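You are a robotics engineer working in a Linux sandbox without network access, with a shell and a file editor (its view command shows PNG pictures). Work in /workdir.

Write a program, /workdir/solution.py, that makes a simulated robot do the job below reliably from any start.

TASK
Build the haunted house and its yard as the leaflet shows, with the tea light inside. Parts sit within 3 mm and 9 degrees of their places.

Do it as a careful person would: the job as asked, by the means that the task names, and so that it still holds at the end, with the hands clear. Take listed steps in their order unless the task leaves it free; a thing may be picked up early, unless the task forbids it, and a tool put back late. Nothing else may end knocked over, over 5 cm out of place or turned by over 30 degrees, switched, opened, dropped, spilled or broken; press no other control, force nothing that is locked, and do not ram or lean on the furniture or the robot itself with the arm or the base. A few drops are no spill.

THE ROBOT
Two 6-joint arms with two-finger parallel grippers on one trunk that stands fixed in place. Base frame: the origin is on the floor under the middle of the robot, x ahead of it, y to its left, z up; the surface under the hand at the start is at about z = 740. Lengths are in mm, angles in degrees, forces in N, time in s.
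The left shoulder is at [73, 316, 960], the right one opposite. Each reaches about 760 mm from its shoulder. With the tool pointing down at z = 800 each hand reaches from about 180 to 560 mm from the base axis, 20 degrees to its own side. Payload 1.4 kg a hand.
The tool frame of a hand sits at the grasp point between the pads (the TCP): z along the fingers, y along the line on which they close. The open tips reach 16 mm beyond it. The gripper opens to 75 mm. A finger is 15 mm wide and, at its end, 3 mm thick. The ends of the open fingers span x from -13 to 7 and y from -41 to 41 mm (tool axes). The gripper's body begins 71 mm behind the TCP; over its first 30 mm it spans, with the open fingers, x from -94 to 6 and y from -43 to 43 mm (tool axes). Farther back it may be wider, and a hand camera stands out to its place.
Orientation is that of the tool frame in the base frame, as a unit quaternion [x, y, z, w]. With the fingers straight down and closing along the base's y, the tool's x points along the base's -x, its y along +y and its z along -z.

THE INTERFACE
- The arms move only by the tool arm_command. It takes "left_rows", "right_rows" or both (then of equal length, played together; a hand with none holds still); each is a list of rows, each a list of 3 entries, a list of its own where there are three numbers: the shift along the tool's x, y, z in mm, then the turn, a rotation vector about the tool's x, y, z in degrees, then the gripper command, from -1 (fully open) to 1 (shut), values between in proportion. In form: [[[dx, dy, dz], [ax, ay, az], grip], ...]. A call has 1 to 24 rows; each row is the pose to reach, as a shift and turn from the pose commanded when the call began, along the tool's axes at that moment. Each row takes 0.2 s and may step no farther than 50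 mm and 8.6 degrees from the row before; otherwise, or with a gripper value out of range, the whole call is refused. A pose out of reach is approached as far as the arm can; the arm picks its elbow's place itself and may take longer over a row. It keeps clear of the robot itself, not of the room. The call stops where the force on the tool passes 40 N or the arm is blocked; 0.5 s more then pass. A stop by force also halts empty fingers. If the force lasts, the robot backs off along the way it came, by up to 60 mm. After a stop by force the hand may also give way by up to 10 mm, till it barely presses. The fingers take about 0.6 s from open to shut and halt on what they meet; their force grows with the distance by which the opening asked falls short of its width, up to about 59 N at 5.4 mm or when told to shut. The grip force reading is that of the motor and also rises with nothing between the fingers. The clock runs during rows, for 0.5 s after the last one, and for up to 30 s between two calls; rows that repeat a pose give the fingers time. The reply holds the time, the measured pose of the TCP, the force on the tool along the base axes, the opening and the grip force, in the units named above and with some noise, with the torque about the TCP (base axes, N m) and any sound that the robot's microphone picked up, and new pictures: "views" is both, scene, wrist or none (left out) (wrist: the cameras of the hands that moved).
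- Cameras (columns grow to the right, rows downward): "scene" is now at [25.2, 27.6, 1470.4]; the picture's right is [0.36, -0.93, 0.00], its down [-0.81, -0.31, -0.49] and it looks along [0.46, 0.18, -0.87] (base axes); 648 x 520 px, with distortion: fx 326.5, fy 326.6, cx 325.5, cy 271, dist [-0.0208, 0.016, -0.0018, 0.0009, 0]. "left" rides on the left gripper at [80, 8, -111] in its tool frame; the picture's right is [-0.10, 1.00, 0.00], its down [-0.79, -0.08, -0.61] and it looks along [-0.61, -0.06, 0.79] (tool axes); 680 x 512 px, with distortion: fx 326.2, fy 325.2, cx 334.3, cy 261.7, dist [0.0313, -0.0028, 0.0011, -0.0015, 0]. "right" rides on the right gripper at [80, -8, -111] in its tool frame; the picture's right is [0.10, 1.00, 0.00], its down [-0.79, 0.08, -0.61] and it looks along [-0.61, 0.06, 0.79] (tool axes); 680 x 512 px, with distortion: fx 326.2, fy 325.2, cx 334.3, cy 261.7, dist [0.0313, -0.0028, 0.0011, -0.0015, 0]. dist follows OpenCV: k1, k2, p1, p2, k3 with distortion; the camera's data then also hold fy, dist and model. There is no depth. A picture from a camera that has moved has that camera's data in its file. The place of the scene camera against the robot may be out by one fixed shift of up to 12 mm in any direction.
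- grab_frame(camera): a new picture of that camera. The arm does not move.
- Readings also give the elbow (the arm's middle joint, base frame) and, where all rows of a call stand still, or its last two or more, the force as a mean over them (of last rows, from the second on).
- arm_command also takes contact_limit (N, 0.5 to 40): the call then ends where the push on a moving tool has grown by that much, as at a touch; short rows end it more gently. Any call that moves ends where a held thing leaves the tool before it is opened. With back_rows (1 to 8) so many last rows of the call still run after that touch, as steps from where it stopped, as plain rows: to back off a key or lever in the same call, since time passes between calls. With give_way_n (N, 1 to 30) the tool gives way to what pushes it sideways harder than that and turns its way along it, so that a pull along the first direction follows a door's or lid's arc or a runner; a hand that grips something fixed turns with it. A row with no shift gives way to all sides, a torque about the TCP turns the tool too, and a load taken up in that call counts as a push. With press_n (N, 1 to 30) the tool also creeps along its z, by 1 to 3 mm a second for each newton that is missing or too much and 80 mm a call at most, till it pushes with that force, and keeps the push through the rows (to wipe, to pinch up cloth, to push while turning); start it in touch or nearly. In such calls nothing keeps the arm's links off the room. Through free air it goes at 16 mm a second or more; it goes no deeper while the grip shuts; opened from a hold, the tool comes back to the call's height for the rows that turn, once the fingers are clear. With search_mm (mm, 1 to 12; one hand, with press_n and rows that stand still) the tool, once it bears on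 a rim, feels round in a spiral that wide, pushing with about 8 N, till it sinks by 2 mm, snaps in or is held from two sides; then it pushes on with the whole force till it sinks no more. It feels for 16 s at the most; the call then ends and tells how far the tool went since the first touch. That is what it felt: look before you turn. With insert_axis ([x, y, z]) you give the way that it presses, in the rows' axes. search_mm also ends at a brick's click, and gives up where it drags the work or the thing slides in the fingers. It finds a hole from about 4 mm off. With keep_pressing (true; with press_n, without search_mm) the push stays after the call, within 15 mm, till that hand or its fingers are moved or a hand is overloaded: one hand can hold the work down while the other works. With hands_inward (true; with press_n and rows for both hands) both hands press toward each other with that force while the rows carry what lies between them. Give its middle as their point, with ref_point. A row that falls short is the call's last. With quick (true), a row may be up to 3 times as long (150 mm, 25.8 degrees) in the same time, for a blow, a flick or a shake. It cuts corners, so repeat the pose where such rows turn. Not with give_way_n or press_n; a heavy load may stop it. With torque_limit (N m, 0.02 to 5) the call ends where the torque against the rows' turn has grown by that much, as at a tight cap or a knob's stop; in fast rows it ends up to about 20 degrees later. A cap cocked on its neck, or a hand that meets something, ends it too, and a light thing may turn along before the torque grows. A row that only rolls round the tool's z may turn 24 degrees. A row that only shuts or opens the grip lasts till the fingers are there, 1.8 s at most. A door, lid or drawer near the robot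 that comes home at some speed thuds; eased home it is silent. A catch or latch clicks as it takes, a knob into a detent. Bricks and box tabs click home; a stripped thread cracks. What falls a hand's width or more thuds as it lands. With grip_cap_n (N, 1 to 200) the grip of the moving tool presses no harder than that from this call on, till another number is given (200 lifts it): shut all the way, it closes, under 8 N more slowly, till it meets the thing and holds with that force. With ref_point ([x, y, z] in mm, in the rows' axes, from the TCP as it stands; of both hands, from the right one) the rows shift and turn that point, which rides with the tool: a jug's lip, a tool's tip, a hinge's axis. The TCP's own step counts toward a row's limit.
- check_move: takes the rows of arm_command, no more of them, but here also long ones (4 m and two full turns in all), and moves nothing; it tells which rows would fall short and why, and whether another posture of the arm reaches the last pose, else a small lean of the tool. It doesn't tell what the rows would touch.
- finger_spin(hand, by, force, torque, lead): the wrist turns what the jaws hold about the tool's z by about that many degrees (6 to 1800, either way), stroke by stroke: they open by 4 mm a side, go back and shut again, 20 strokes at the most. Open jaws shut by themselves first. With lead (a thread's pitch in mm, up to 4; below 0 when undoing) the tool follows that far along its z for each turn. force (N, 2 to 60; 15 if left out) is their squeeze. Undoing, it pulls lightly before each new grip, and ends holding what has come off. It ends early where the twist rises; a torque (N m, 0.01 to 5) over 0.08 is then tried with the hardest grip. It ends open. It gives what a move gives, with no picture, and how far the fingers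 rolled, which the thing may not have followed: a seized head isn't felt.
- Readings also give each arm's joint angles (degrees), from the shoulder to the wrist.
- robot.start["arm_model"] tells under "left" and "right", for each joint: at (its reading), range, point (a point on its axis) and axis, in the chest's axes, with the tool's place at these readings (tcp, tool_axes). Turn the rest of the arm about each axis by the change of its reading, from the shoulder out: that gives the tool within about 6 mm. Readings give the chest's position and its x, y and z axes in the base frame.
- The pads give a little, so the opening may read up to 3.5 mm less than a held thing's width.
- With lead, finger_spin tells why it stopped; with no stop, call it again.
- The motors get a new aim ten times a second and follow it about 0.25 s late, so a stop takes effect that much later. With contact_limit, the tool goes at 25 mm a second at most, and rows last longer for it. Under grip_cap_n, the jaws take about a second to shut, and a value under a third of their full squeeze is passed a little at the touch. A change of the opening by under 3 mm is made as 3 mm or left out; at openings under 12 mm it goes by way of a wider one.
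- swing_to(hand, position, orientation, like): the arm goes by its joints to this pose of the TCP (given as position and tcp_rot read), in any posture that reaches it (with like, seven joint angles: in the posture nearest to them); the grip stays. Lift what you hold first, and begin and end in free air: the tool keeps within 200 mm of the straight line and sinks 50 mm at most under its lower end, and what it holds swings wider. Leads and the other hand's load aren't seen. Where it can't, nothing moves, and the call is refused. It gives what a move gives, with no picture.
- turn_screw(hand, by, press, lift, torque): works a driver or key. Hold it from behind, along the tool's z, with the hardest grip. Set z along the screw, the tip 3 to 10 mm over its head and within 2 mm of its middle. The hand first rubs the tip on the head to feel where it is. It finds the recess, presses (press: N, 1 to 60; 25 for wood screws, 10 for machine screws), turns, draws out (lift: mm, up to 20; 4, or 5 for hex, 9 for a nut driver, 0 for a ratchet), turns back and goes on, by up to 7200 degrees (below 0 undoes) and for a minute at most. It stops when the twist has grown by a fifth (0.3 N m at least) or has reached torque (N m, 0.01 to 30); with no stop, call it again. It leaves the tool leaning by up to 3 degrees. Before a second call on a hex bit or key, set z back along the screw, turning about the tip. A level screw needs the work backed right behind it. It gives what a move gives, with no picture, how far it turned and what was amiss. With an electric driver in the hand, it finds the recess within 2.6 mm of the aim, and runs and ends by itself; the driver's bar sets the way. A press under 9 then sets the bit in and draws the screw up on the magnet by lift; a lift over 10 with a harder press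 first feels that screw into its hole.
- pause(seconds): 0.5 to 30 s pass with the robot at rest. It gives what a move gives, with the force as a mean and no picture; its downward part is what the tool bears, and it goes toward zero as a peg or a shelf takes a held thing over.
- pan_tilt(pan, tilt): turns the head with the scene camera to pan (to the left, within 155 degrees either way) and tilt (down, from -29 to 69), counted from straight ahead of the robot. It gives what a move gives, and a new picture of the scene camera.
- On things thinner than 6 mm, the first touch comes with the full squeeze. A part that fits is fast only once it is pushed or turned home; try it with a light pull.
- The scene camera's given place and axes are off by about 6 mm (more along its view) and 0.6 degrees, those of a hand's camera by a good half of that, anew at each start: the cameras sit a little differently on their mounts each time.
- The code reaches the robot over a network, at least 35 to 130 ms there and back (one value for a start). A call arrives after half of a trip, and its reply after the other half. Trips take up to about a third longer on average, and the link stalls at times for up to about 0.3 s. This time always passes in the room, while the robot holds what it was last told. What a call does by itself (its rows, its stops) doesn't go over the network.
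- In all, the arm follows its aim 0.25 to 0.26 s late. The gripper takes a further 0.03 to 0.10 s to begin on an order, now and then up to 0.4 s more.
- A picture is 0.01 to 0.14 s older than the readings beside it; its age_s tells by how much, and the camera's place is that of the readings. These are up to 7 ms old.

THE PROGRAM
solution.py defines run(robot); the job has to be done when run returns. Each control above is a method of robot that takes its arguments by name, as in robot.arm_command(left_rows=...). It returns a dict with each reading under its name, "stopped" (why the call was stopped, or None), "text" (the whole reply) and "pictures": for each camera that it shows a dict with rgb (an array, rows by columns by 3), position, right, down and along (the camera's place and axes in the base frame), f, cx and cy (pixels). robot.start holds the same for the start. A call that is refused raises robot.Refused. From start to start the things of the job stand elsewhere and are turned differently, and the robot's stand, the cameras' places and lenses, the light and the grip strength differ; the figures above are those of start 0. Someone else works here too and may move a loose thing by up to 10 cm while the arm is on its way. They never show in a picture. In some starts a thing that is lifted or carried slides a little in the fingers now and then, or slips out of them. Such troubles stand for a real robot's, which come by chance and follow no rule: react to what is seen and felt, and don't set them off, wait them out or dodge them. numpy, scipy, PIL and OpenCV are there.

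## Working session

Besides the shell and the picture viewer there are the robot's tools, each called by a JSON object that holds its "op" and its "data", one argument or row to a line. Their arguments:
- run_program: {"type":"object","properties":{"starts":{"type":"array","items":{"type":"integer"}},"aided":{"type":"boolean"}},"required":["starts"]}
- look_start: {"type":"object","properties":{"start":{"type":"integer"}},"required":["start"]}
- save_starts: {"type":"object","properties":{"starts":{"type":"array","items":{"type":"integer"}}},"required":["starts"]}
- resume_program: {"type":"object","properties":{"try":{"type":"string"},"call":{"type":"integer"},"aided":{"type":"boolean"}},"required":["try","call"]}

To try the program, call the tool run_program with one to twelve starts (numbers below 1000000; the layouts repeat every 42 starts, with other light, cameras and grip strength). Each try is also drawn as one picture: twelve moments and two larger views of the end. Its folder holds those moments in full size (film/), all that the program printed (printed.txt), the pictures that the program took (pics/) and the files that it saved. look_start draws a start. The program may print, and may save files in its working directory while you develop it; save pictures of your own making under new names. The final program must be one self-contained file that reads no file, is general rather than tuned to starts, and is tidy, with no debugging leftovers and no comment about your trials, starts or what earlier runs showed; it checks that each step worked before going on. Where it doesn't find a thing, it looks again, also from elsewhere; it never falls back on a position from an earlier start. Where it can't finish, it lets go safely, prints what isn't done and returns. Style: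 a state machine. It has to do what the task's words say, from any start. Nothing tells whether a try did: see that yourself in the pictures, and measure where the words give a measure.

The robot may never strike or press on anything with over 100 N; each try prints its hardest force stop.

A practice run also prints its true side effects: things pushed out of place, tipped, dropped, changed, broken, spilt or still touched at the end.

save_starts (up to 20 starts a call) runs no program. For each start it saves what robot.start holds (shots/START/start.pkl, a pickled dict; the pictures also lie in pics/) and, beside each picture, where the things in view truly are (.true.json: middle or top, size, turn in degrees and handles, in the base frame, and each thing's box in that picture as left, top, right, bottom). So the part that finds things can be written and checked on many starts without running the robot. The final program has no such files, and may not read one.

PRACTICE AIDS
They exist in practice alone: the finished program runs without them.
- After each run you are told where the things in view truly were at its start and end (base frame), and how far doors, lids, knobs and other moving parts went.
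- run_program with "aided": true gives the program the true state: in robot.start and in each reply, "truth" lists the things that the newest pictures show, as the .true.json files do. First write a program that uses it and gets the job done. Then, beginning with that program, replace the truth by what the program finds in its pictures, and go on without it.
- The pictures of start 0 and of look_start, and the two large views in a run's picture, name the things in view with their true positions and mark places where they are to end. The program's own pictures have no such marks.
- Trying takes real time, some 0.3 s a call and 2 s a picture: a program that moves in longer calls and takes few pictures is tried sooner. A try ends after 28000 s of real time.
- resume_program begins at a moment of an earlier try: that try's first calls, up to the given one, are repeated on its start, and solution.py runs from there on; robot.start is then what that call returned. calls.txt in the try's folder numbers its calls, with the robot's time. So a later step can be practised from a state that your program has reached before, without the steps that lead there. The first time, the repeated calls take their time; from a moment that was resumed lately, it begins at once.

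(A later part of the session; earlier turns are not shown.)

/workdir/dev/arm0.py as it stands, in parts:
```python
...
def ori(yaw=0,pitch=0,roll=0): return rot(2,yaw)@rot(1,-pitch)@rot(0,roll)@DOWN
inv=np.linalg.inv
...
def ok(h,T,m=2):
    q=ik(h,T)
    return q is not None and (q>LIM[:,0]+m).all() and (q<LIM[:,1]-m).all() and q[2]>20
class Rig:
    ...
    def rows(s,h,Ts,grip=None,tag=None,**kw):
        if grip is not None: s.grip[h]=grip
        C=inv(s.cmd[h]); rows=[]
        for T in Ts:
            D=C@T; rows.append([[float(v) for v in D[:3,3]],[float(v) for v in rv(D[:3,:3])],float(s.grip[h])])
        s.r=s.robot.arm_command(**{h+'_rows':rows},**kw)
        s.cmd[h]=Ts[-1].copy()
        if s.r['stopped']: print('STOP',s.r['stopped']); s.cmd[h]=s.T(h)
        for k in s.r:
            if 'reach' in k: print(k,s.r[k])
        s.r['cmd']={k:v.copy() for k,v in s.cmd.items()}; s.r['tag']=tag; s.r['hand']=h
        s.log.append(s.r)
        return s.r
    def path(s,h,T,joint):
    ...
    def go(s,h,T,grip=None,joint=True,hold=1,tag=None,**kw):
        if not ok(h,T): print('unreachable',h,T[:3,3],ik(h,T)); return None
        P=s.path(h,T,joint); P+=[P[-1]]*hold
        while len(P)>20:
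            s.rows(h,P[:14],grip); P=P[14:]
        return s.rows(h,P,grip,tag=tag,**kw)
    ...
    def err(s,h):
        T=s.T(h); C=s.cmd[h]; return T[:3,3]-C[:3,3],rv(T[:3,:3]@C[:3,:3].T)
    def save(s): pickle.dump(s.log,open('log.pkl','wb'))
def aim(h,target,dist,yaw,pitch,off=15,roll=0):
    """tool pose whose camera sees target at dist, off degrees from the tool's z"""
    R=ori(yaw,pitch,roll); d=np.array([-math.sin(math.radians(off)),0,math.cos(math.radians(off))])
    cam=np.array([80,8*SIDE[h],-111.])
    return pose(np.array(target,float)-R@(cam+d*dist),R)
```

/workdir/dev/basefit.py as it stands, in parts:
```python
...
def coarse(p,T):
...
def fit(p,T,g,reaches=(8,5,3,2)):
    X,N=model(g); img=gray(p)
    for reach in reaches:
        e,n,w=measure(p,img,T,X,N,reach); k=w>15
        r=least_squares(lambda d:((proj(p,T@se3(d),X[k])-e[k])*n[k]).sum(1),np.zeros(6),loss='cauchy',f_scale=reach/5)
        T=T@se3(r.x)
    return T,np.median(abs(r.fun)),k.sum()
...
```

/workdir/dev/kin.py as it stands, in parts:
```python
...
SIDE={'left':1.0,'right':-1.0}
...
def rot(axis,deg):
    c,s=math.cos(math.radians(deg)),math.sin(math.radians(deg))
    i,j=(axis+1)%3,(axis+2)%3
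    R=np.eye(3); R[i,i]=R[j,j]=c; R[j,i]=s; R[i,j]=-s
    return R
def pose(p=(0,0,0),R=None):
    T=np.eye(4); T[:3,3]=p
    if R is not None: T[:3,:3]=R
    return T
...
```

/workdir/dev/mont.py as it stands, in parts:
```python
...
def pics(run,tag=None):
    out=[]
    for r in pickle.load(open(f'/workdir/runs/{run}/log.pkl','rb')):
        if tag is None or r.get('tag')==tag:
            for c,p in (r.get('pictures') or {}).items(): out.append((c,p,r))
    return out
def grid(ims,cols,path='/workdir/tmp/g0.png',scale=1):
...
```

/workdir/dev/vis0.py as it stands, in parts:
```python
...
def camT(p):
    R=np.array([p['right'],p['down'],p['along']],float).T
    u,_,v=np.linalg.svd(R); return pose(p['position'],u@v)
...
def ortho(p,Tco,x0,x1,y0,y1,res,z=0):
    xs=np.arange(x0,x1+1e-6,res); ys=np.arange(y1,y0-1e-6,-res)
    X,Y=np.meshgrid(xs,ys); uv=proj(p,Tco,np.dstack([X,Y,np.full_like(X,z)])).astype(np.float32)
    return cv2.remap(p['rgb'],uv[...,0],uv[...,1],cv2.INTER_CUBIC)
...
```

View /workdir/tmp/g0.png

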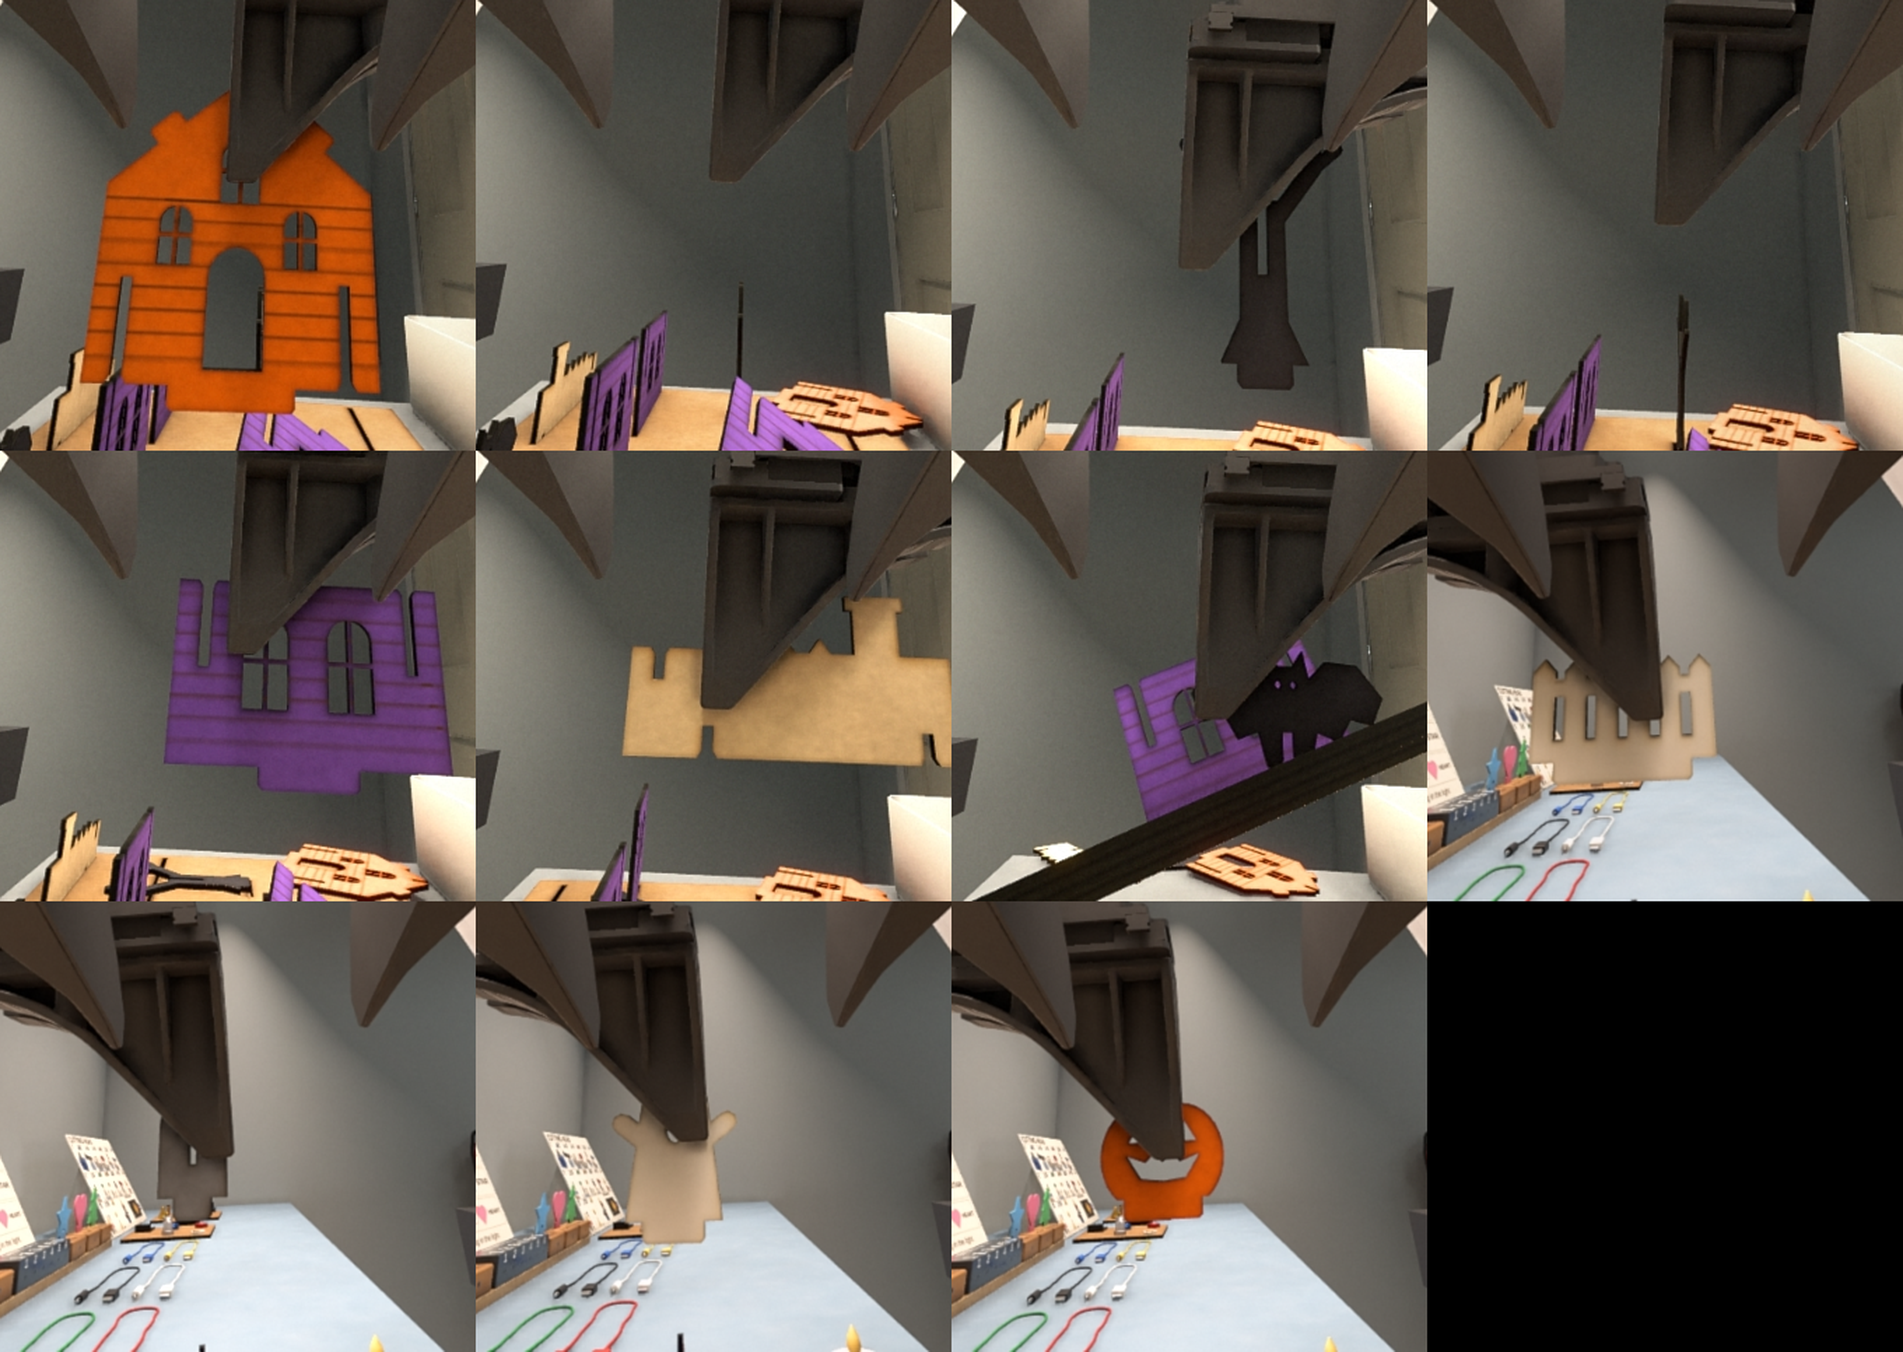

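View /workdir/tmp/g1.png

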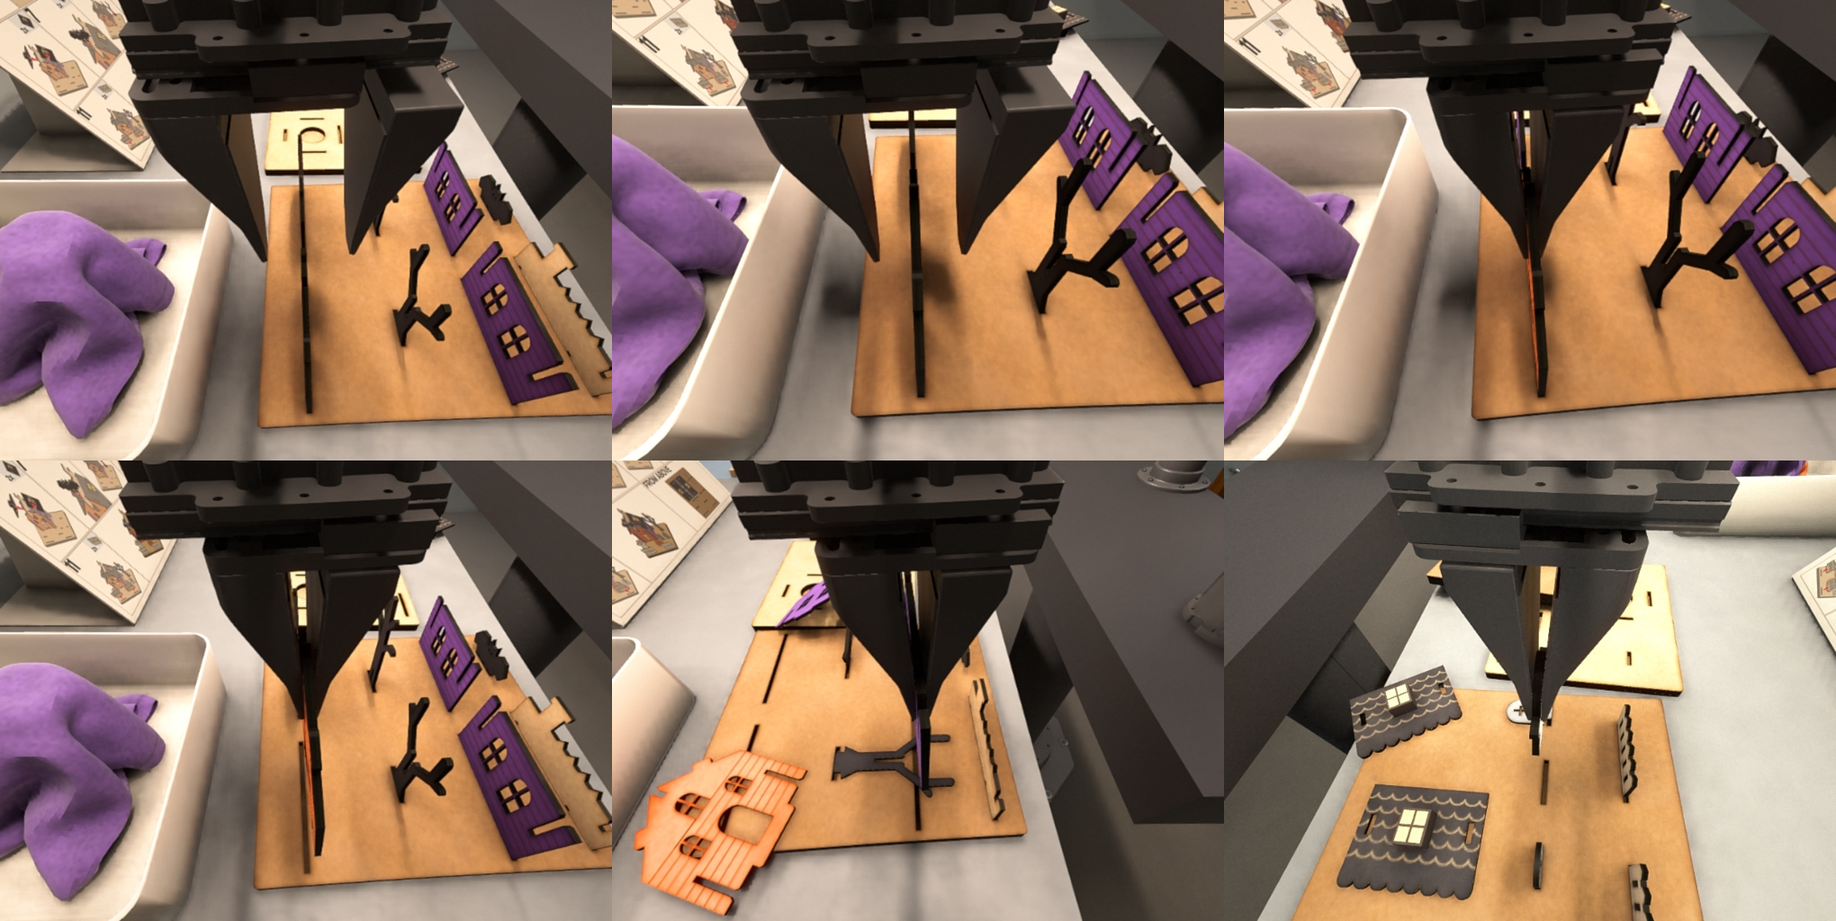

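```bash
cd /workdir; cat > solution.py <<'E'
import sys; sys.path.insert(0,'/workdir/dev')
from arm0 import *
def grip(w): return 1-2*w/75
GZ={'side wall':62,'window gable':100,'door gable':100,'chimney ridge':33,'bat cutout':30,'forked tree':52,'tall tree':75,'gravestone cutout':36,'ghost cutout':50,'yard pumpkin':36,'picket fence':35}
def run(robot):
    g=Rig(robot)
    th=robot.start['truth']; B=np.array(th[0]['centre'],float); B[2]=752
    key=int(th[4]['centre'][1])
    g.go('right',pose((300,-300,950),ori(0,10)))
    g.go('left',pose((300,300,950),ori(0,10)))
    rng=np.random.default_rng(key)
    for h in ('left','right'):
        s=SIDE[h]; n=0
        while n<22:
            T=aim(h,B+np.r_[rng.uniform(-50,50,2),0],rng.uniform(170,330),-s*rng.uniform(-80,130),rng.uniform(-15,45),rng.uniform(10,25),rng.uniform(-25,25))
            if not ok(h,T,4): continue
            low=min((T@np.r_[p,1])[2] for p in ((0,40,16),(0,-40,16),(105,30,-100),(105,-30,-100)))
            if low<800 or T[2,3]<815: continue
            pts=np.array([(T@np.r_[p,1])[:3] for p in ((0,60,0),(0,-60,0),(105,30,-100),(105,-30,-100),(-94,45,-71),(-94,-45,-71))])
            if ((pts[:,1]>B[1]+110)&(pts[:,2]<890)).any() or ((pts[:,1]<B[1]-110)&(pts[:,2]<835)).any(): continue
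            P=g.path(h,T,True)
            if min(p[2,3] for p in P)<815: continue
            g.go(h,T,views='wrist',tag='cal',hold=2); n+=1
        g.go(h,pose((300,300*s,950),ori(0,10)))
    jobs={404:[('left','door gable',(-55,55)),('left','tall tree',(55,60)),('left','bat cutout',(-50,-60)),('right','picket fence',(50,-55))],
          416:[('left','window gable',(-55,55)),('left','forked tree',(55,60)),('right','ghost cutout',(50,-55)),('right','gravestone cutout',(-40,-55))],
          406:[('left','side wall',(-50,55)),('left','chimney ridge',(0,-55)),('right','yard pumpkin',(60,45))]}[key]
    for h,n,xy in jobs:
        s=SIDE[h]
        t=[t for t in th if t['name']==n][0]
        c=np.array(t['centre']); c[2]=744+GZ[n]
        for yaw in (t['yaw']+(0 if s>0 else 180),t['yaw']+(180 if s>0 else 0)):
            T=pose(c,ori(yaw)); U=pose(np.r_[c[:2],900],ori(yaw))
            if ok(h,T) and ok(h,U): break
        else: print('no grasp',n); continue
        g.go(h,U,grip=grip(40),views='wrist',tag='over '+n)
        g.go(h,T,joint=False,views='wrist',tag='open '+n,hold=2)
        r=g.rows(h,[T,T],grip=1,views='wrist',tag='shut '+n)
        print(n,yaw,'w',r[h+'_grip_width'],r[h+'_gripper_force'],r[h+'_contact_force'],*g.err(h))
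        g.go(h,pose(c+(0,0,25),ori(yaw)),joint=False)
        g.go(h,U,joint=False,views='wrist',tag='up '+n)
        H=pose((c[0]-30,c[1],(880 if s>0 else 830)+GZ[n]),ori(yaw,0,25*np.sign(yaw)))
        if not ok(h,H): H=pose((c[0]-50,c[1],(880 if s>0 else 830)+GZ[n]),ori(yaw,0,-25*np.sign(yaw)))
        g.go(h,H,joint=False)
        R=ori(0,50)@rot(2,yaw*-1)
        foot=B+(xy[1]+t['size'][2]/2,-xy[0],0)
        S=pose(foot+(0,0,6)-R[:,2]*GZ[n],R)
        g.go(h,pose(np.r_[S[:2,3],H[2,3]-10],R))
        g.go(h,S,joint=False)
        g.rows(h,[g.cmd[h]]*3,grip=grip(40))
        g.go(h,g.cmd[h]@pose((0,0,-70)),joint=False)
        g.go(h,pose((300,300*s,950),ori(0,10)),grip=-1)
    for h in ('left',):
        for yaw,pitch,d,xy in ((-60,0,270,(0,0)),(30,0,280,(0,0)),(-90,0,240,(50,50)),(-90,0,240,(50,-50)),(-90,0,240,(-50,-50)),(-90,0,240,(-50,50))):
            g.go(h,aim(h,B+np.r_[xy,0],d,yaw,pitch),views='wrist',tag='flat')
        g.go(h,pose((300,300,950),ori(0,10)))
    h='right'
    t=th[15]; c=np.array(t['centre'],float)
    for yaw,pitch,d in ((0,-10,190),(0,30,190),(80,0,190),(70,40,190),(-60,20,190)):
        g.go(h,aim(h,c,d,yaw,pitch),views='wrist',tag='roof')
    g.save()
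E
python3 - <<'E'
import sys; sys.path.insert(0,'/workdir/dev')
from arm0 import *
for yaw in (-88,93):
  print((ori(0,50)@rot(2,-yaw)).round(2), ori(yaw,0,25*np.sign(yaw))[:,2])
E
```

```text
[[-0.02  0.64  0.77]
 [ 1.    0.03  0.  ]
 [-0.03  0.77 -0.64]] [-0.42 -0.01 -0.91]
[[ 0.03 -0.64  0.77]
 [-1.   -0.05  0.  ]
 [ 0.04 -0.76 -0.64]] [-0.42 -0.02 -0.91]
```

{"op": "run_program", "data": {
  "starts": [4,6,13],
  "aided": true
}}

```text
start 4: the program ran to its end; ended at 259 s after 106 calls; force stops 0; side effects: none; picture: runs/008_start4/film.png
truly, at the start (base frame, mm): yard base middle [425.0, 60.0, 746.0], turned -90.0 degrees; side wall middle [318.0, 399.0, 783.0], turned -88.0 degrees; side wall middle [322.0, 263.0, 783.0], turned -88.0 degrees; window gable middle [481.0, 268.0, 805.0], turned -88.0 degrees; door gable middle [478.0, 404.0, 805.0], turned -88.0 degrees; chimney ridge middle [253.0, 384.0, 775.0], turned -88.0 degrees; bat cutout middle [257.0, 249.0, 765.0], turned -88.0 degrees; forked tree middle [393.0, 393.0, 800.0], turned -88.0 degrees; tall tree middle [396.0, 273.0, 805.0], turned -88.0 degrees; gravestone cutout middle [395.0, -101.0, 768.0], turned -87.0 degrees; gravestone cutout middle [402.0, -236.0, 768.0], turned -87.0 degrees; ghost cutout middle [399.0, -171.0, 777.0], turned -87.0 degrees; yard pumpkin middle [406.0, -304.0, 770.0], turned -87.0 degrees; picket fence middle [467.0, -143.0, 767.0], turned -87.0 degrees; picket fence middle [474.0, -262.0, 767.0], turned -87.0 degrees; roof board middle [242.0, -114.0, 763.0], turned -56.0 degrees
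truly, at the end (base frame, mm): yard base middle [425.0, 60.0, 746.0], turned -90.0 degrees; side wall middle [314.0, 397.0, 783.0], turned -87.0 degrees; side wall middle [320.0, 268.0, 783.0], turned -88.0 degrees; window gable middle [480.0, 268.0, 805.0], turned -87.0 degrees; door gable middle [510.0, 122.0, 754.0], turned -92.0 degrees; chimney ridge middle [249.0, 381.0, 775.0], turned -87.0 degrees; bat cutout middle [367.0, 119.0, 754.0], turned -91.0 degrees; forked tree middle [389.0, 392.0, 800.0], turned -88.0 degrees; tall tree middle [504.0, 9.0, 754.0], turned -91.0 degrees; gravestone cutout middle [395.0, -101.0, 768.0], turned -87.0 degrees; gravestone cutout middle [402.0, -236.0, 768.0], turned -87.0 degrees; ghost cutout middle [398.0, -171.0, 777.0], turned -87.0 degrees; yard pumpkin middle [405.0, -304.0, 770.0], turned -87.0 degrees; picket fence middle [381.0, 7.0, 754.0], turned -86.0 degrees; picket fence middle [473.0, -262.0, 767.0], turned -87.0 degrees; roof board middle [242.0, -114.0, 763.0], turned -56.0 degrees
door gable -88.0 w 3.1 54.8 [-0.5, 0.5, 1.1] [ 2.2 -0.6  3.3] [ 0.01 -0.32 -1.84]
tall tree -88.0 w 3.4 54.7 [0.6, 0.9, 0.9] [ 2.4 -0.5  1.9] [-0.07 -0.41 -1.19]
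bat cutout -88.0 w 3.4 55.3 [-0.5, 0.7, 1.2] [-1.   0.   0.5] [-0.24  0.08 -0.22]
picket fence 93.0 w 3.1 55.4 [-1.0, -0.5, 0.5] [0.2 0.1 2. ] [ 0.33 -0.15  0.4 ]
unreachable left [467.    -7.88 872.82] None

start 6: the program ran to its end; ended at 250 s after 105 calls; force stops 0; side effects: none; picture: runs/008_start6/film.png
truly, at the start (base frame, mm): yard base middle [425.0, 60.0, 746.0], turned -90.0 degrees; side wall middle [319.0, 404.0, 783.0], turned -86.0 degrees; side wall middle [329.0, 269.0, 783.0], turned -86.0 degrees; window gable middle [488.0, 280.0, 805.0], turned -86.0 degrees; door gable middle [478.0, 416.0, 805.0], turned -86.0 degrees; chimney ridge middle [255.0, 386.0, 775.0], turned -86.0 degrees; bat cutout middle [265.0, 252.0, 765.0], turned -86.0 degrees; forked tree middle [394.0, 402.0, 800.0], turned -86.0 degrees; tall tree middle [403.0, 282.0, 805.0], turned -86.0 degrees; gravestone cutout middle [415.0, -110.0, 768.0], turned -90.0 degrees; gravestone cutout middle [415.0, -245.0, 768.0], turned -90.0 degrees; ghost cutout middle [415.0, -180.0, 777.0], turned -90.0 degrees; yard pumpkin middle [415.0, -313.0, 770.0], turned -90.0 degrees; picket fence middle [485.0, -155.0, 767.0], turned -90.0 degrees; picket fence middle [485.0, -275.0, 767.0], turned -90.0 degrees; roof board middle [353.0, -87.0, 763.0], turned -169.0 degrees
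truly, at the end (base frame, mm): yard base middle [425.0, 60.0, 746.0], turned -90.0 degrees; side wall middle [319.0, 404.0, 783.0], turned -86.0 degrees; side wall middle [328.0, 269.0, 783.0], turned -86.0 degrees; window gable middle [488.0, 280.0, 805.0], turned -86.0 degrees; door gable middle [478.0, 416.0, 805.0], turned -86.0 degrees; chimney ridge middle [255.0, 386.0, 775.0], turned -86.0 degrees; bat cutout middle [265.0, 252.0, 765.0], turned -86.0 degrees; forked tree middle [392.0, 402.0, 800.0], turned -86.0 degrees; tall tree middle [403.0, 282.0, 805.0], turned -86.0 degrees; gravestone cutout middle [375.0, 100.0, 754.0], turned -87.0 degrees; gravestone cutout middle [416.0, -245.0, 768.0], turned -90.0 degrees; ghost cutout middle [381.0, 8.0, 754.0], turned -86.0 degrees; yard pumpkin middle [416.0, -313.0, 770.0], turned -90.0 degrees; picket fence middle [485.0, -154.0, 767.0], turned -90.0 degrees; picket fence middle [486.0, -274.0, 767.0], turned -90.0 degrees; roof board middle [353.0, -87.0, 763.0], turned -169.0 degrees
left hand out of reach, approached as far as the arm can row 13 (row 13: the arm would meet the robot's body; short by 10.0 mm and 6.0 degrees)
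window gable -86.0 w 0.0 41.4 [-2.4, 0.3, -0.1] [ 21.1 -10.8  22.8] [ 5.17  0.51 -3.11]
forked tree -86.0 w 0.0 41.8 [0.5, -0.2, 0.2] [30.1 -4.1 33.9] [ 5.18  0.18 -2.78]
ghost cutout 90.0 w 3.1 53.7 [-0.7, -0.8, 0.8] [-1.3 -0.2  3.7] [ 0.16  0.16 -0.65]
gravestone cutout 90.0 w 3.1 53.6 [-1.5, -1.1, 0.0] [-1.4 -1.3  3.3] [-0.08  0.41 -0.49]
left hand out of reach, approached as far as the arm can row 8 (row 8: joint 4 at its end (1 is at the shoulder); short by 24.0 mm and 5.0 degrees)
unreachable left [467.    -7.88 872.82] None

start 13: the program ran to its end; ended at 249 s after 99 calls; force stops 0; side effects: none; picture: runs/008_start13/film.png
truly, at the start (base frame, mm): yard base middle [383.0, 63.0, 746.0], turned -87.0 degrees; side wall middle [314.0, 413.0, 783.0], turned -93.0 degrees; side wall middle [308.0, 278.0, 783.0], turned -93.0 degrees; window gable middle [468.0, 270.0, 805.0], turned -93.0 degrees; door gable middle [474.0, 406.0, 805.0], turned -93.0 degrees; chimney ridge middle [249.0, 403.0, 775.0], turned -93.0 degrees; bat cutout middle [242.0, 269.0, 765.0], turned -93.0 degrees; forked tree middle [389.0, 402.0, 800.0], turned -93.0 degrees; tall tree middle [383.0, 282.0, 805.0], turned -93.0 degrees; gravestone cutout middle [408.0, -109.0, 768.0], turned -91.0 degrees; gravestone cutout middle [405.0, -244.0, 768.0], turned -91.0 degrees; ghost cutout middle [406.0, -179.0, 777.0], turned -91.0 degrees; yard pumpkin middle [403.0, -312.0, 770.0], turned -91.0 degrees; picket fence middle [477.0, -156.0, 767.0], turned -91.0 degrees; picket fence middle [474.0, -276.0, 767.0], turned -91.0 degrees; roof board middle [307.0, -137.0, 763.0], turned -91.0 degrees
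truly, at the end (base frame, mm): yard base middle [383.0, 63.0, 746.0], turned -87.0 degrees; side wall middle [436.0, 113.0, 754.0], turned -94.0 degrees; side wall middle [302.0, 277.0, 783.0], turned -96.0 degrees; window gable middle [461.0, 260.0, 805.0], turned -96.0 degrees; door gable middle [477.0, 405.0, 806.0], turned -96.0 degrees; chimney ridge middle [333.0, 61.0, 754.0], turned -96.0 degrees; bat cutout middle [236.0, 270.0, 765.0], turned -96.0 degrees; forked tree middle [386.0, 350.0, 775.0], turned -95.0 degrees; tall tree middle [378.0, 277.0, 805.0], turned -96.0 degrees; gravestone cutout middle [408.0, -109.0, 768.0], turned -91.0 degrees; gravestone cutout middle [405.0, -244.0, 768.0], turned -91.0 degrees; ghost cutout middle [406.0, -179.0, 777.0], turned -91.0 degrees; yard pumpkin middle [430.0, 5.0, 754.0], turned -87.0 degrees; picket fence middle [477.0, -156.0, 767.0], turned -91.0 degrees; picket fence middle [474.0, -276.0, 767.0], turned -91.0 degrees; roof board middle [307.0, -137.0, 763.0], turned -91.0 degrees
side wall -93.0 w 3.0 57.0 [0.0, -0.9, 2.3] [-2.  -0.6  3. ] [0.1  0.56 2.19]
unreachable left [264. 413. 942.] [ -28.83  -34.32  141.86   50.85   77.12 -119.37]
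chimney ridge -93.0 w 3.2 57.2 [-0.5, -0.5, 1.3] [-2.6  1.5  0.3] [0.17 0.48 1.06]
yard pumpkin 89.0 w 3.0 56.8 [-1.5, -0.5, 1.2] [-0.7  0.1  1.3] [ 0.    0.16 -0.3 ]
```

```bash
cd /workdir; sed -i "s/if 'reach' in k: print(k,s.r\[k\])/if 'reach' in k: print(k,s.r[k]); s.cmd[h]=s.T(h)/" dev/arm0.py
cd dev; cat > flat.py <<'E'
from basefit import *
import sys
g=np.load('basegeo.npy')
ims=[]
for run,B in (('008_start4',pose((425,60,752),rot(2,-90))),('008_start6',pose((425,60,752),rot(2,-90))),('008_start13',pose((383,63,752),rot(2,-87)))):
    P=[p for c,p,r in pics(run,'flat')]
    ims+=[ortho(p,inv(camT(p))@B,-160,160,-160,160,0.85) for p in P[:5]]
grid(ims,5)
P=[p['rgb'][::-1,::-1][200:,170:510] for run in ('008_start4','008_start13') for c,p,r in pics(run,'roof')]
grid(P,5,'/workdir/tmp/g1.png')
E
python3 flat.py
```

```text
(no output)
```

View /workdir/tmp/g0.png

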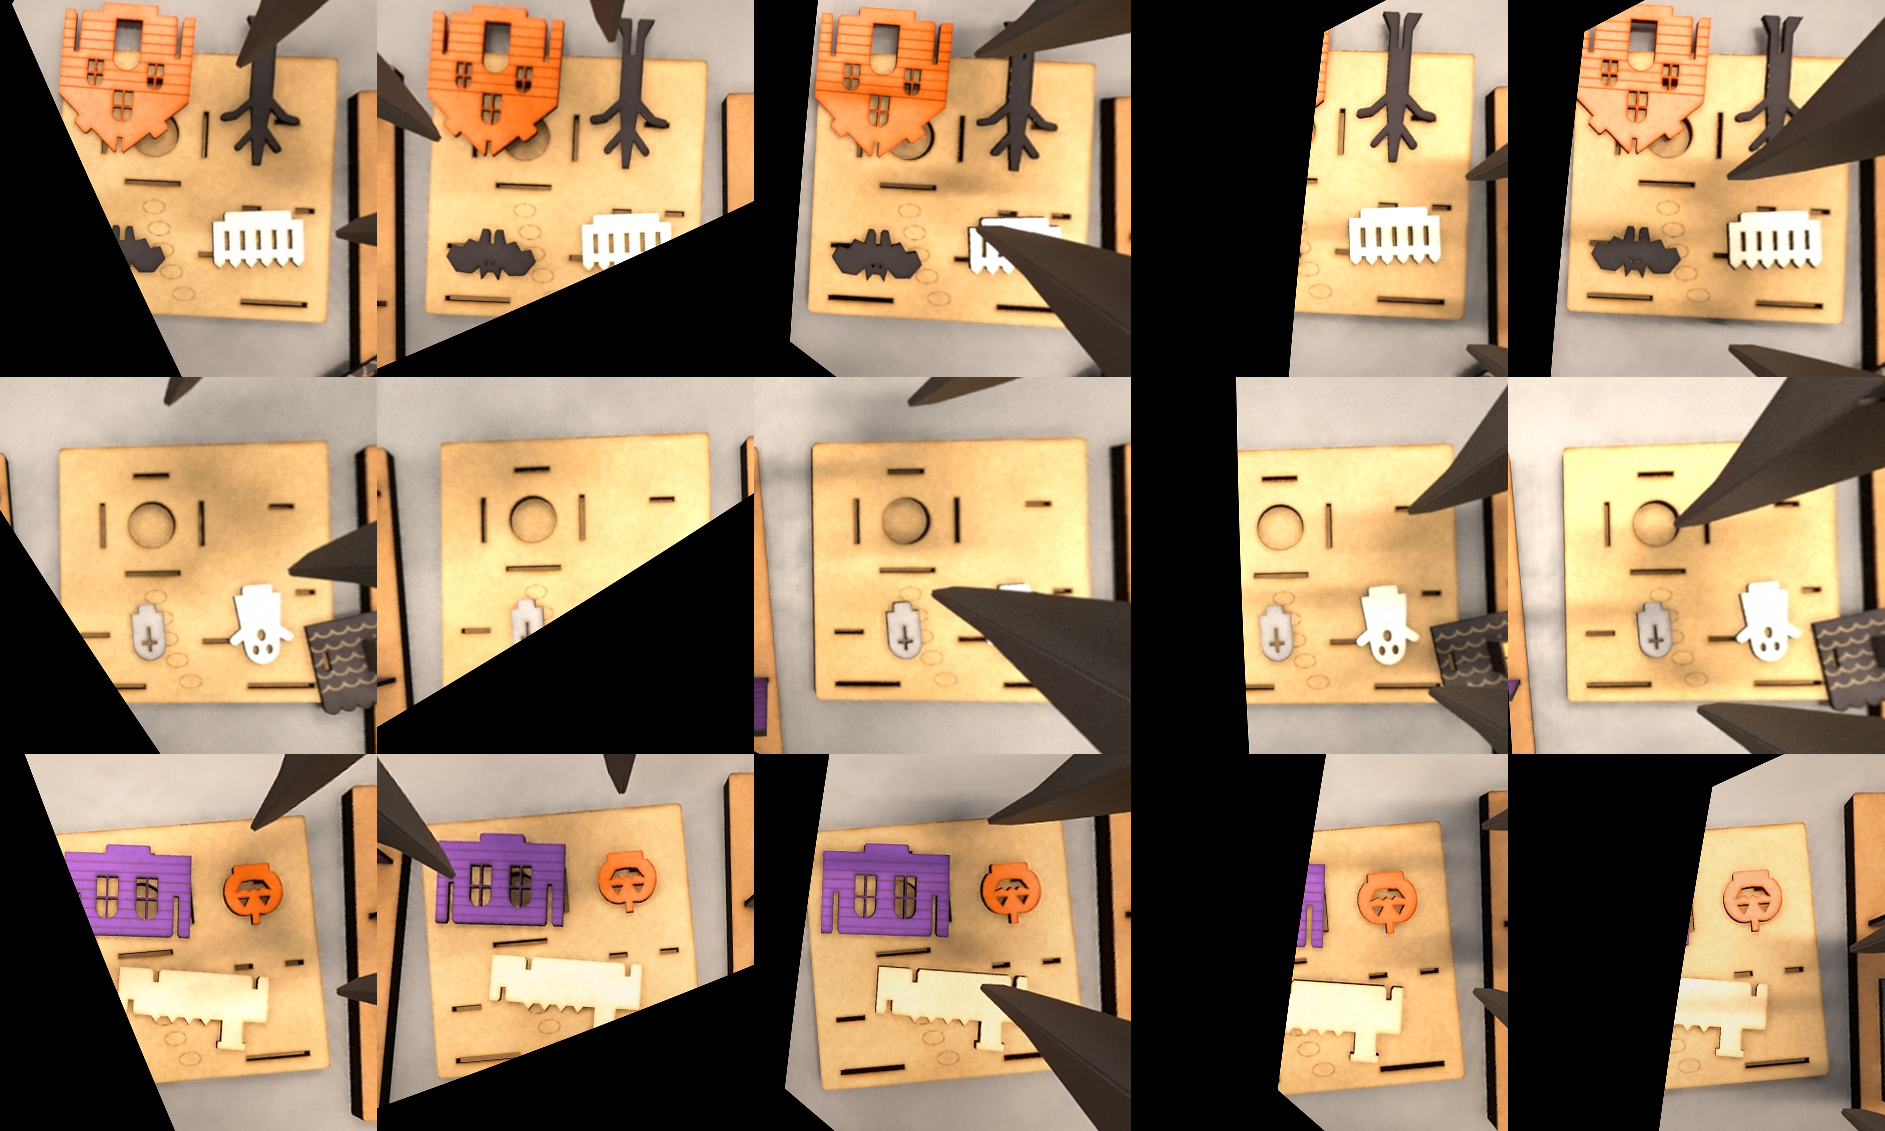

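View /workdir/tmp/g1.png

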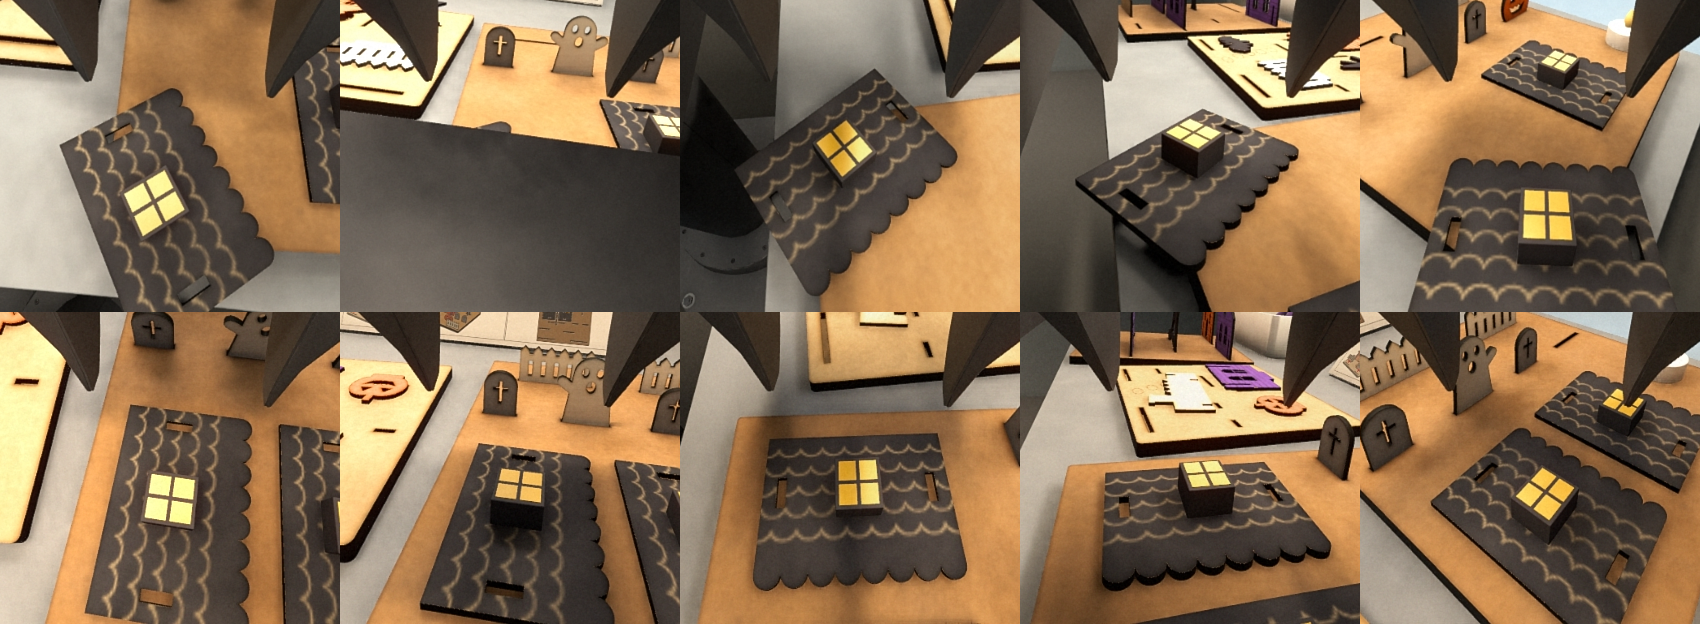

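```bash
cd /workdir; python3 - <<'E'
s=open('solution.py').read()
a=s.index("    rng=np.random"); b=s.index("    jobs={")
s=s[:a]+"""    h='left'
    T0=pose(B+(0,40,70),ori(-60))
    g.go(h,T0,hold=3,views='wrist',tag='step')
    for ax in range(3):
        for d in (1,2,3,4,5,6,5,4,3,2,1,0):
            T=T0.copy(); T[ax,3]+=d
            g.rows(h,[T],views='wrist',tag='step')
    g.go(h,pose((300,300,950),ori(0,10)))
"""+s[b:]
s=s.replace("416:[('left','window gable',(-55,55)),('left','forked tree',(55,60)),('right','ghost cutout',(50,-55)),('right','gravestone cutout',(-40,-55))]","416:[('left','window gable',(-50,-45)),('left','forked tree',(55,40))]")
s=s.replace("    t=th[15]; c=np.array(t['centre'],float)","    c=np.array([325,-232,763.])")
s=s.replace("    g.save()","""    c=np.array([300,-320,763.])
    for yaw,pitch,d in ((0,0,190),(70,50,220)):
        g.go(h,aim(h,c,d,yaw,pitch),views='wrist',tag='tea')
        print(g.r['truth'][-3:])
    g.save()""")
open('solution.py','w').write(s)
E
```

```text
(no output)
```

{"op": "run_program", "data": {
  "starts": [6],
  "aided": true
}}

```text
start 6: the program ran to its end; ended at 114 s after 75 calls; force stops 0; side effects: none; picture: runs/009_start6/film.png
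truly, at the start (base frame, mm): yard base middle [425.0, 60.0, 746.0], turned -90.0 degrees; side wall middle [319.0, 404.0, 783.0], turned -86.0 degrees; side wall middle [329.0, 269.0, 783.0], turned -86.0 degrees; window gable middle [488.0, 280.0, 805.0], turned -86.0 degrees; door gable middle [478.0, 416.0, 805.0], turned -86.0 degrees; chimney ridge middle [255.0, 386.0, 775.0], turned -86.0 degrees; bat cutout middle [265.0, 252.0, 765.0], turned -86.0 degrees; forked tree middle [394.0, 402.0, 800.0], turned -86.0 degrees; tall tree middle [403.0, 282.0, 805.0], turned -86.0 degrees; gravestone cutout middle [415.0, -110.0, 768.0], turned -90.0 degrees; gravestone cutout middle [415.0, -245.0, 768.0], turned -90.0 degrees; ghost cutout middle [415.0, -180.0, 777.0], turned -90.0 degrees; yard pumpkin middle [415.0, -313.0, 770.0], turned -90.0 degrees; picket fence middle [485.0, -155.0, 767.0], turned -90.0 degrees; picket fence middle [485.0, -275.0, 767.0], turned -90.0 degrees; roof board middle [353.0, -87.0, 763.0], turned -169.0 degrees
truly, at the end (base frame, mm): yard base middle [425.0, 60.0, 746.0], turned -90.0 degrees; side wall middle [319.0, 405.0, 783.0], turned -86.0 degrees; side wall middle [329.0, 269.0, 783.0], turned -86.0 degrees; window gable middle [384.0, 108.0, 754.0], turned -91.0 degrees; door gable middle [479.0, 416.0, 805.0], turned -86.0 degrees; chimney ridge middle [255.0, 386.0, 775.0], turned -86.0 degrees; bat cutout middle [265.0, 252.0, 765.0], turned -86.0 degrees; forked tree middle [460.0, 37.0, 756.0], turned 94.0 degrees; tall tree middle [403.0, 282.0, 805.0], turned -86.0 degrees; gravestone cutout middle [415.0, -110.0, 768.0], turned -90.0 degrees; gravestone cutout middle [415.0, -245.0, 768.0], turned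 -90.0 degrees; ghost cutout middle [415.0, -180.0, 777.0], turned -90.0 degrees; yard pumpkin middle [415.0, -313.0, 770.0], turned -90.0 degrees; picket fence middle [485.0, -155.0, 767.0], turned -90.0 degrees; picket fence middle [485.0, -275.0, 767.0], turned -90.0 degrees; roof board middle [353.0, -87.0, 763.0], turned -169.0 degrees
window gable -86.0 w 3.3 54.0 [-1.4, 0.9, 0.3] [-0.2  0.9  2.8] [-0.08  0.08  0.46]
forked tree -86.0 w 3.3 53.7 [-0.1, -0.7, 1.6] [ 0.8 -0.3  2.2] [0.08 0.08 0.3 ]
unreachable left [467.    -7.88 872.82] None
[{'name': 'picket fence', 'centre': [485.0, -275.0, 767.0], 'size': [73.0, 4.0, 47.0], 'yaw': -90.0, 'tilt': 0, 'foot_top_z': [744.0, 791.0]}, {'name': 'roof board', 'centre': [353.0, -87.0, 763.0], 'size': [74.0, 104.0, 20.0], 'yaw': -169.0, 'tilt': 0, 'foot_top_z': [753.0, 773.0]}, {'name': 'roof board', 'centre': [278.0, -227.0, 763.0], 'size': [74.0, 104.0, 20.0], 'yaw': -83.0, 'tilt': 0, 'foot_top_z': [753.0, 773.0]}]
unreachable right [ 270.96 -376.4   845.91] [ -43.73   14.07  129.85   61.7    45.47 -124.37]
[{'name': 'picket fence', 'centre': [485.0, -275.0, 767.0], 'size': [73.0, 4.0, 47.0], 'yaw': -90.0, 'tilt': 0, 'foot_top_z': [744.0, 791.0]}, {'name': 'roof board', 'centre': [353.0, -87.0, 763.0], 'size': [74.0, 104.0, 20.0], 'yaw': -169.0, 'tilt': 0, 'foot_top_z': [753.0, 773.0]}, {'name': 'roof board', 'centre': [278.0, -227.0, 763.0], 'size': [74.0, 104.0, 20.0], 'yaw': -83.0, 'tilt': 0, 'foot_top_z': [753.0, 773.0]}]
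```

```bash
cd /workdir/dev; cat > calfit.py <<'E'
from basefit import *
import pickle
G1=dict(back=(-35,84,30.6,4.6),wl=(-77,42,4.6,38.6),wr=(7,42,4.6,38.6),front=(-35,0,46.6,4.6),tree=(74,55,20.6,4.6),g1=(48,-18,15.6,4.6),g2=(92,-18,15.6,4.6),pump=(22,-58,32,4.6),fr=(70,-96,55,4.6),fl=(-70,-96,55,4.6),ghost=(-85,-52,24.6,4.6))
g=np.r_[np.array([G1[n] for n in names]).ravel(),-35,42,40.6]
if __name__=='__main__':
  out=[]
  for run,B in (('008_start4',pose((425,60,752),rot(2,-90))),('008_start6',pose((425,60,752),rot(2,-90))),('008_start13',pose((383,63,752),rot(2,-87)))):
    for c,p,r in pics(run,'cal'):
        T,m,n=fit(p,coarse(p,inv(camT(p))@B),g)
        out.append(dict(run=run,h=c,T=T,m=m,n=n,B=B,p=p,r={k:v for k,v in r.items() if k!='pictures'}))
    print(run,[(round(o['m'],2),int(o['n'])) for o in out if o['run']==run and (o['m']>.3 or o['n']<150)])
  pickle.dump(out,open('cal.pkl','wb'))
E
time python3 calfit.py
```

```text
008_start4 [(np.float64(0.33), 316), (np.float64(0.31), 306), (np.float64(0.34), 241), (np.float64(0.33), 236), (np.float64(0.34), 303), (np.float64(0.34), 286), (np.float64(0.32), 293), (np.float64(0.32), 337), (np.float64(0.33), 334), (np.float64(0.31), 281), (np.float64(0.38), 269), (np.float64(0.34), 272), (np.float64(0.34), 264), (np.float64(0.33), 288)]
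008_start6 [(np.float64(0.37), 297), (np.float64(0.38), 154), (np.float64(0.33), 344), (np.float64(0.34), 333), (np.float64(0.32), 298), (np.float64(0.32), 256), (np.float64(0.32), 326), (np.float64(0.34), 350), (np.float64(0.32), 319), (np.float64(0.31), 347), (np.float64(0.35), 266), (np.float64(0.32), 349), (np.float64(0.3), 290), (np.float64(0.32), 307), (np.float64(0.31), 265), (np.float64(0.33), 314), (np.float64(0.33), 221), (np.float64(0.31), 297), (np.float64(0.35), 291)]
008_start13 [(np.float64(0.32), 292), (np.float64(0.32), 292), (np.float64(0.31), 279), (np.float64(0.35), 129), (np.float64(0.3), 290), (np.float64(0.34), 292), (np.float64(0.39), 285), (np.float64(0.32), 292), (np.float64(0.35), 346), (np.float64(0.36), 192), (np.float64(0.35), 291), (np.float64(0.31), 268), (np.float64(0.34), 228)]
real	0m55.601s
user	0m54.359s
sys	0m1.406s
```

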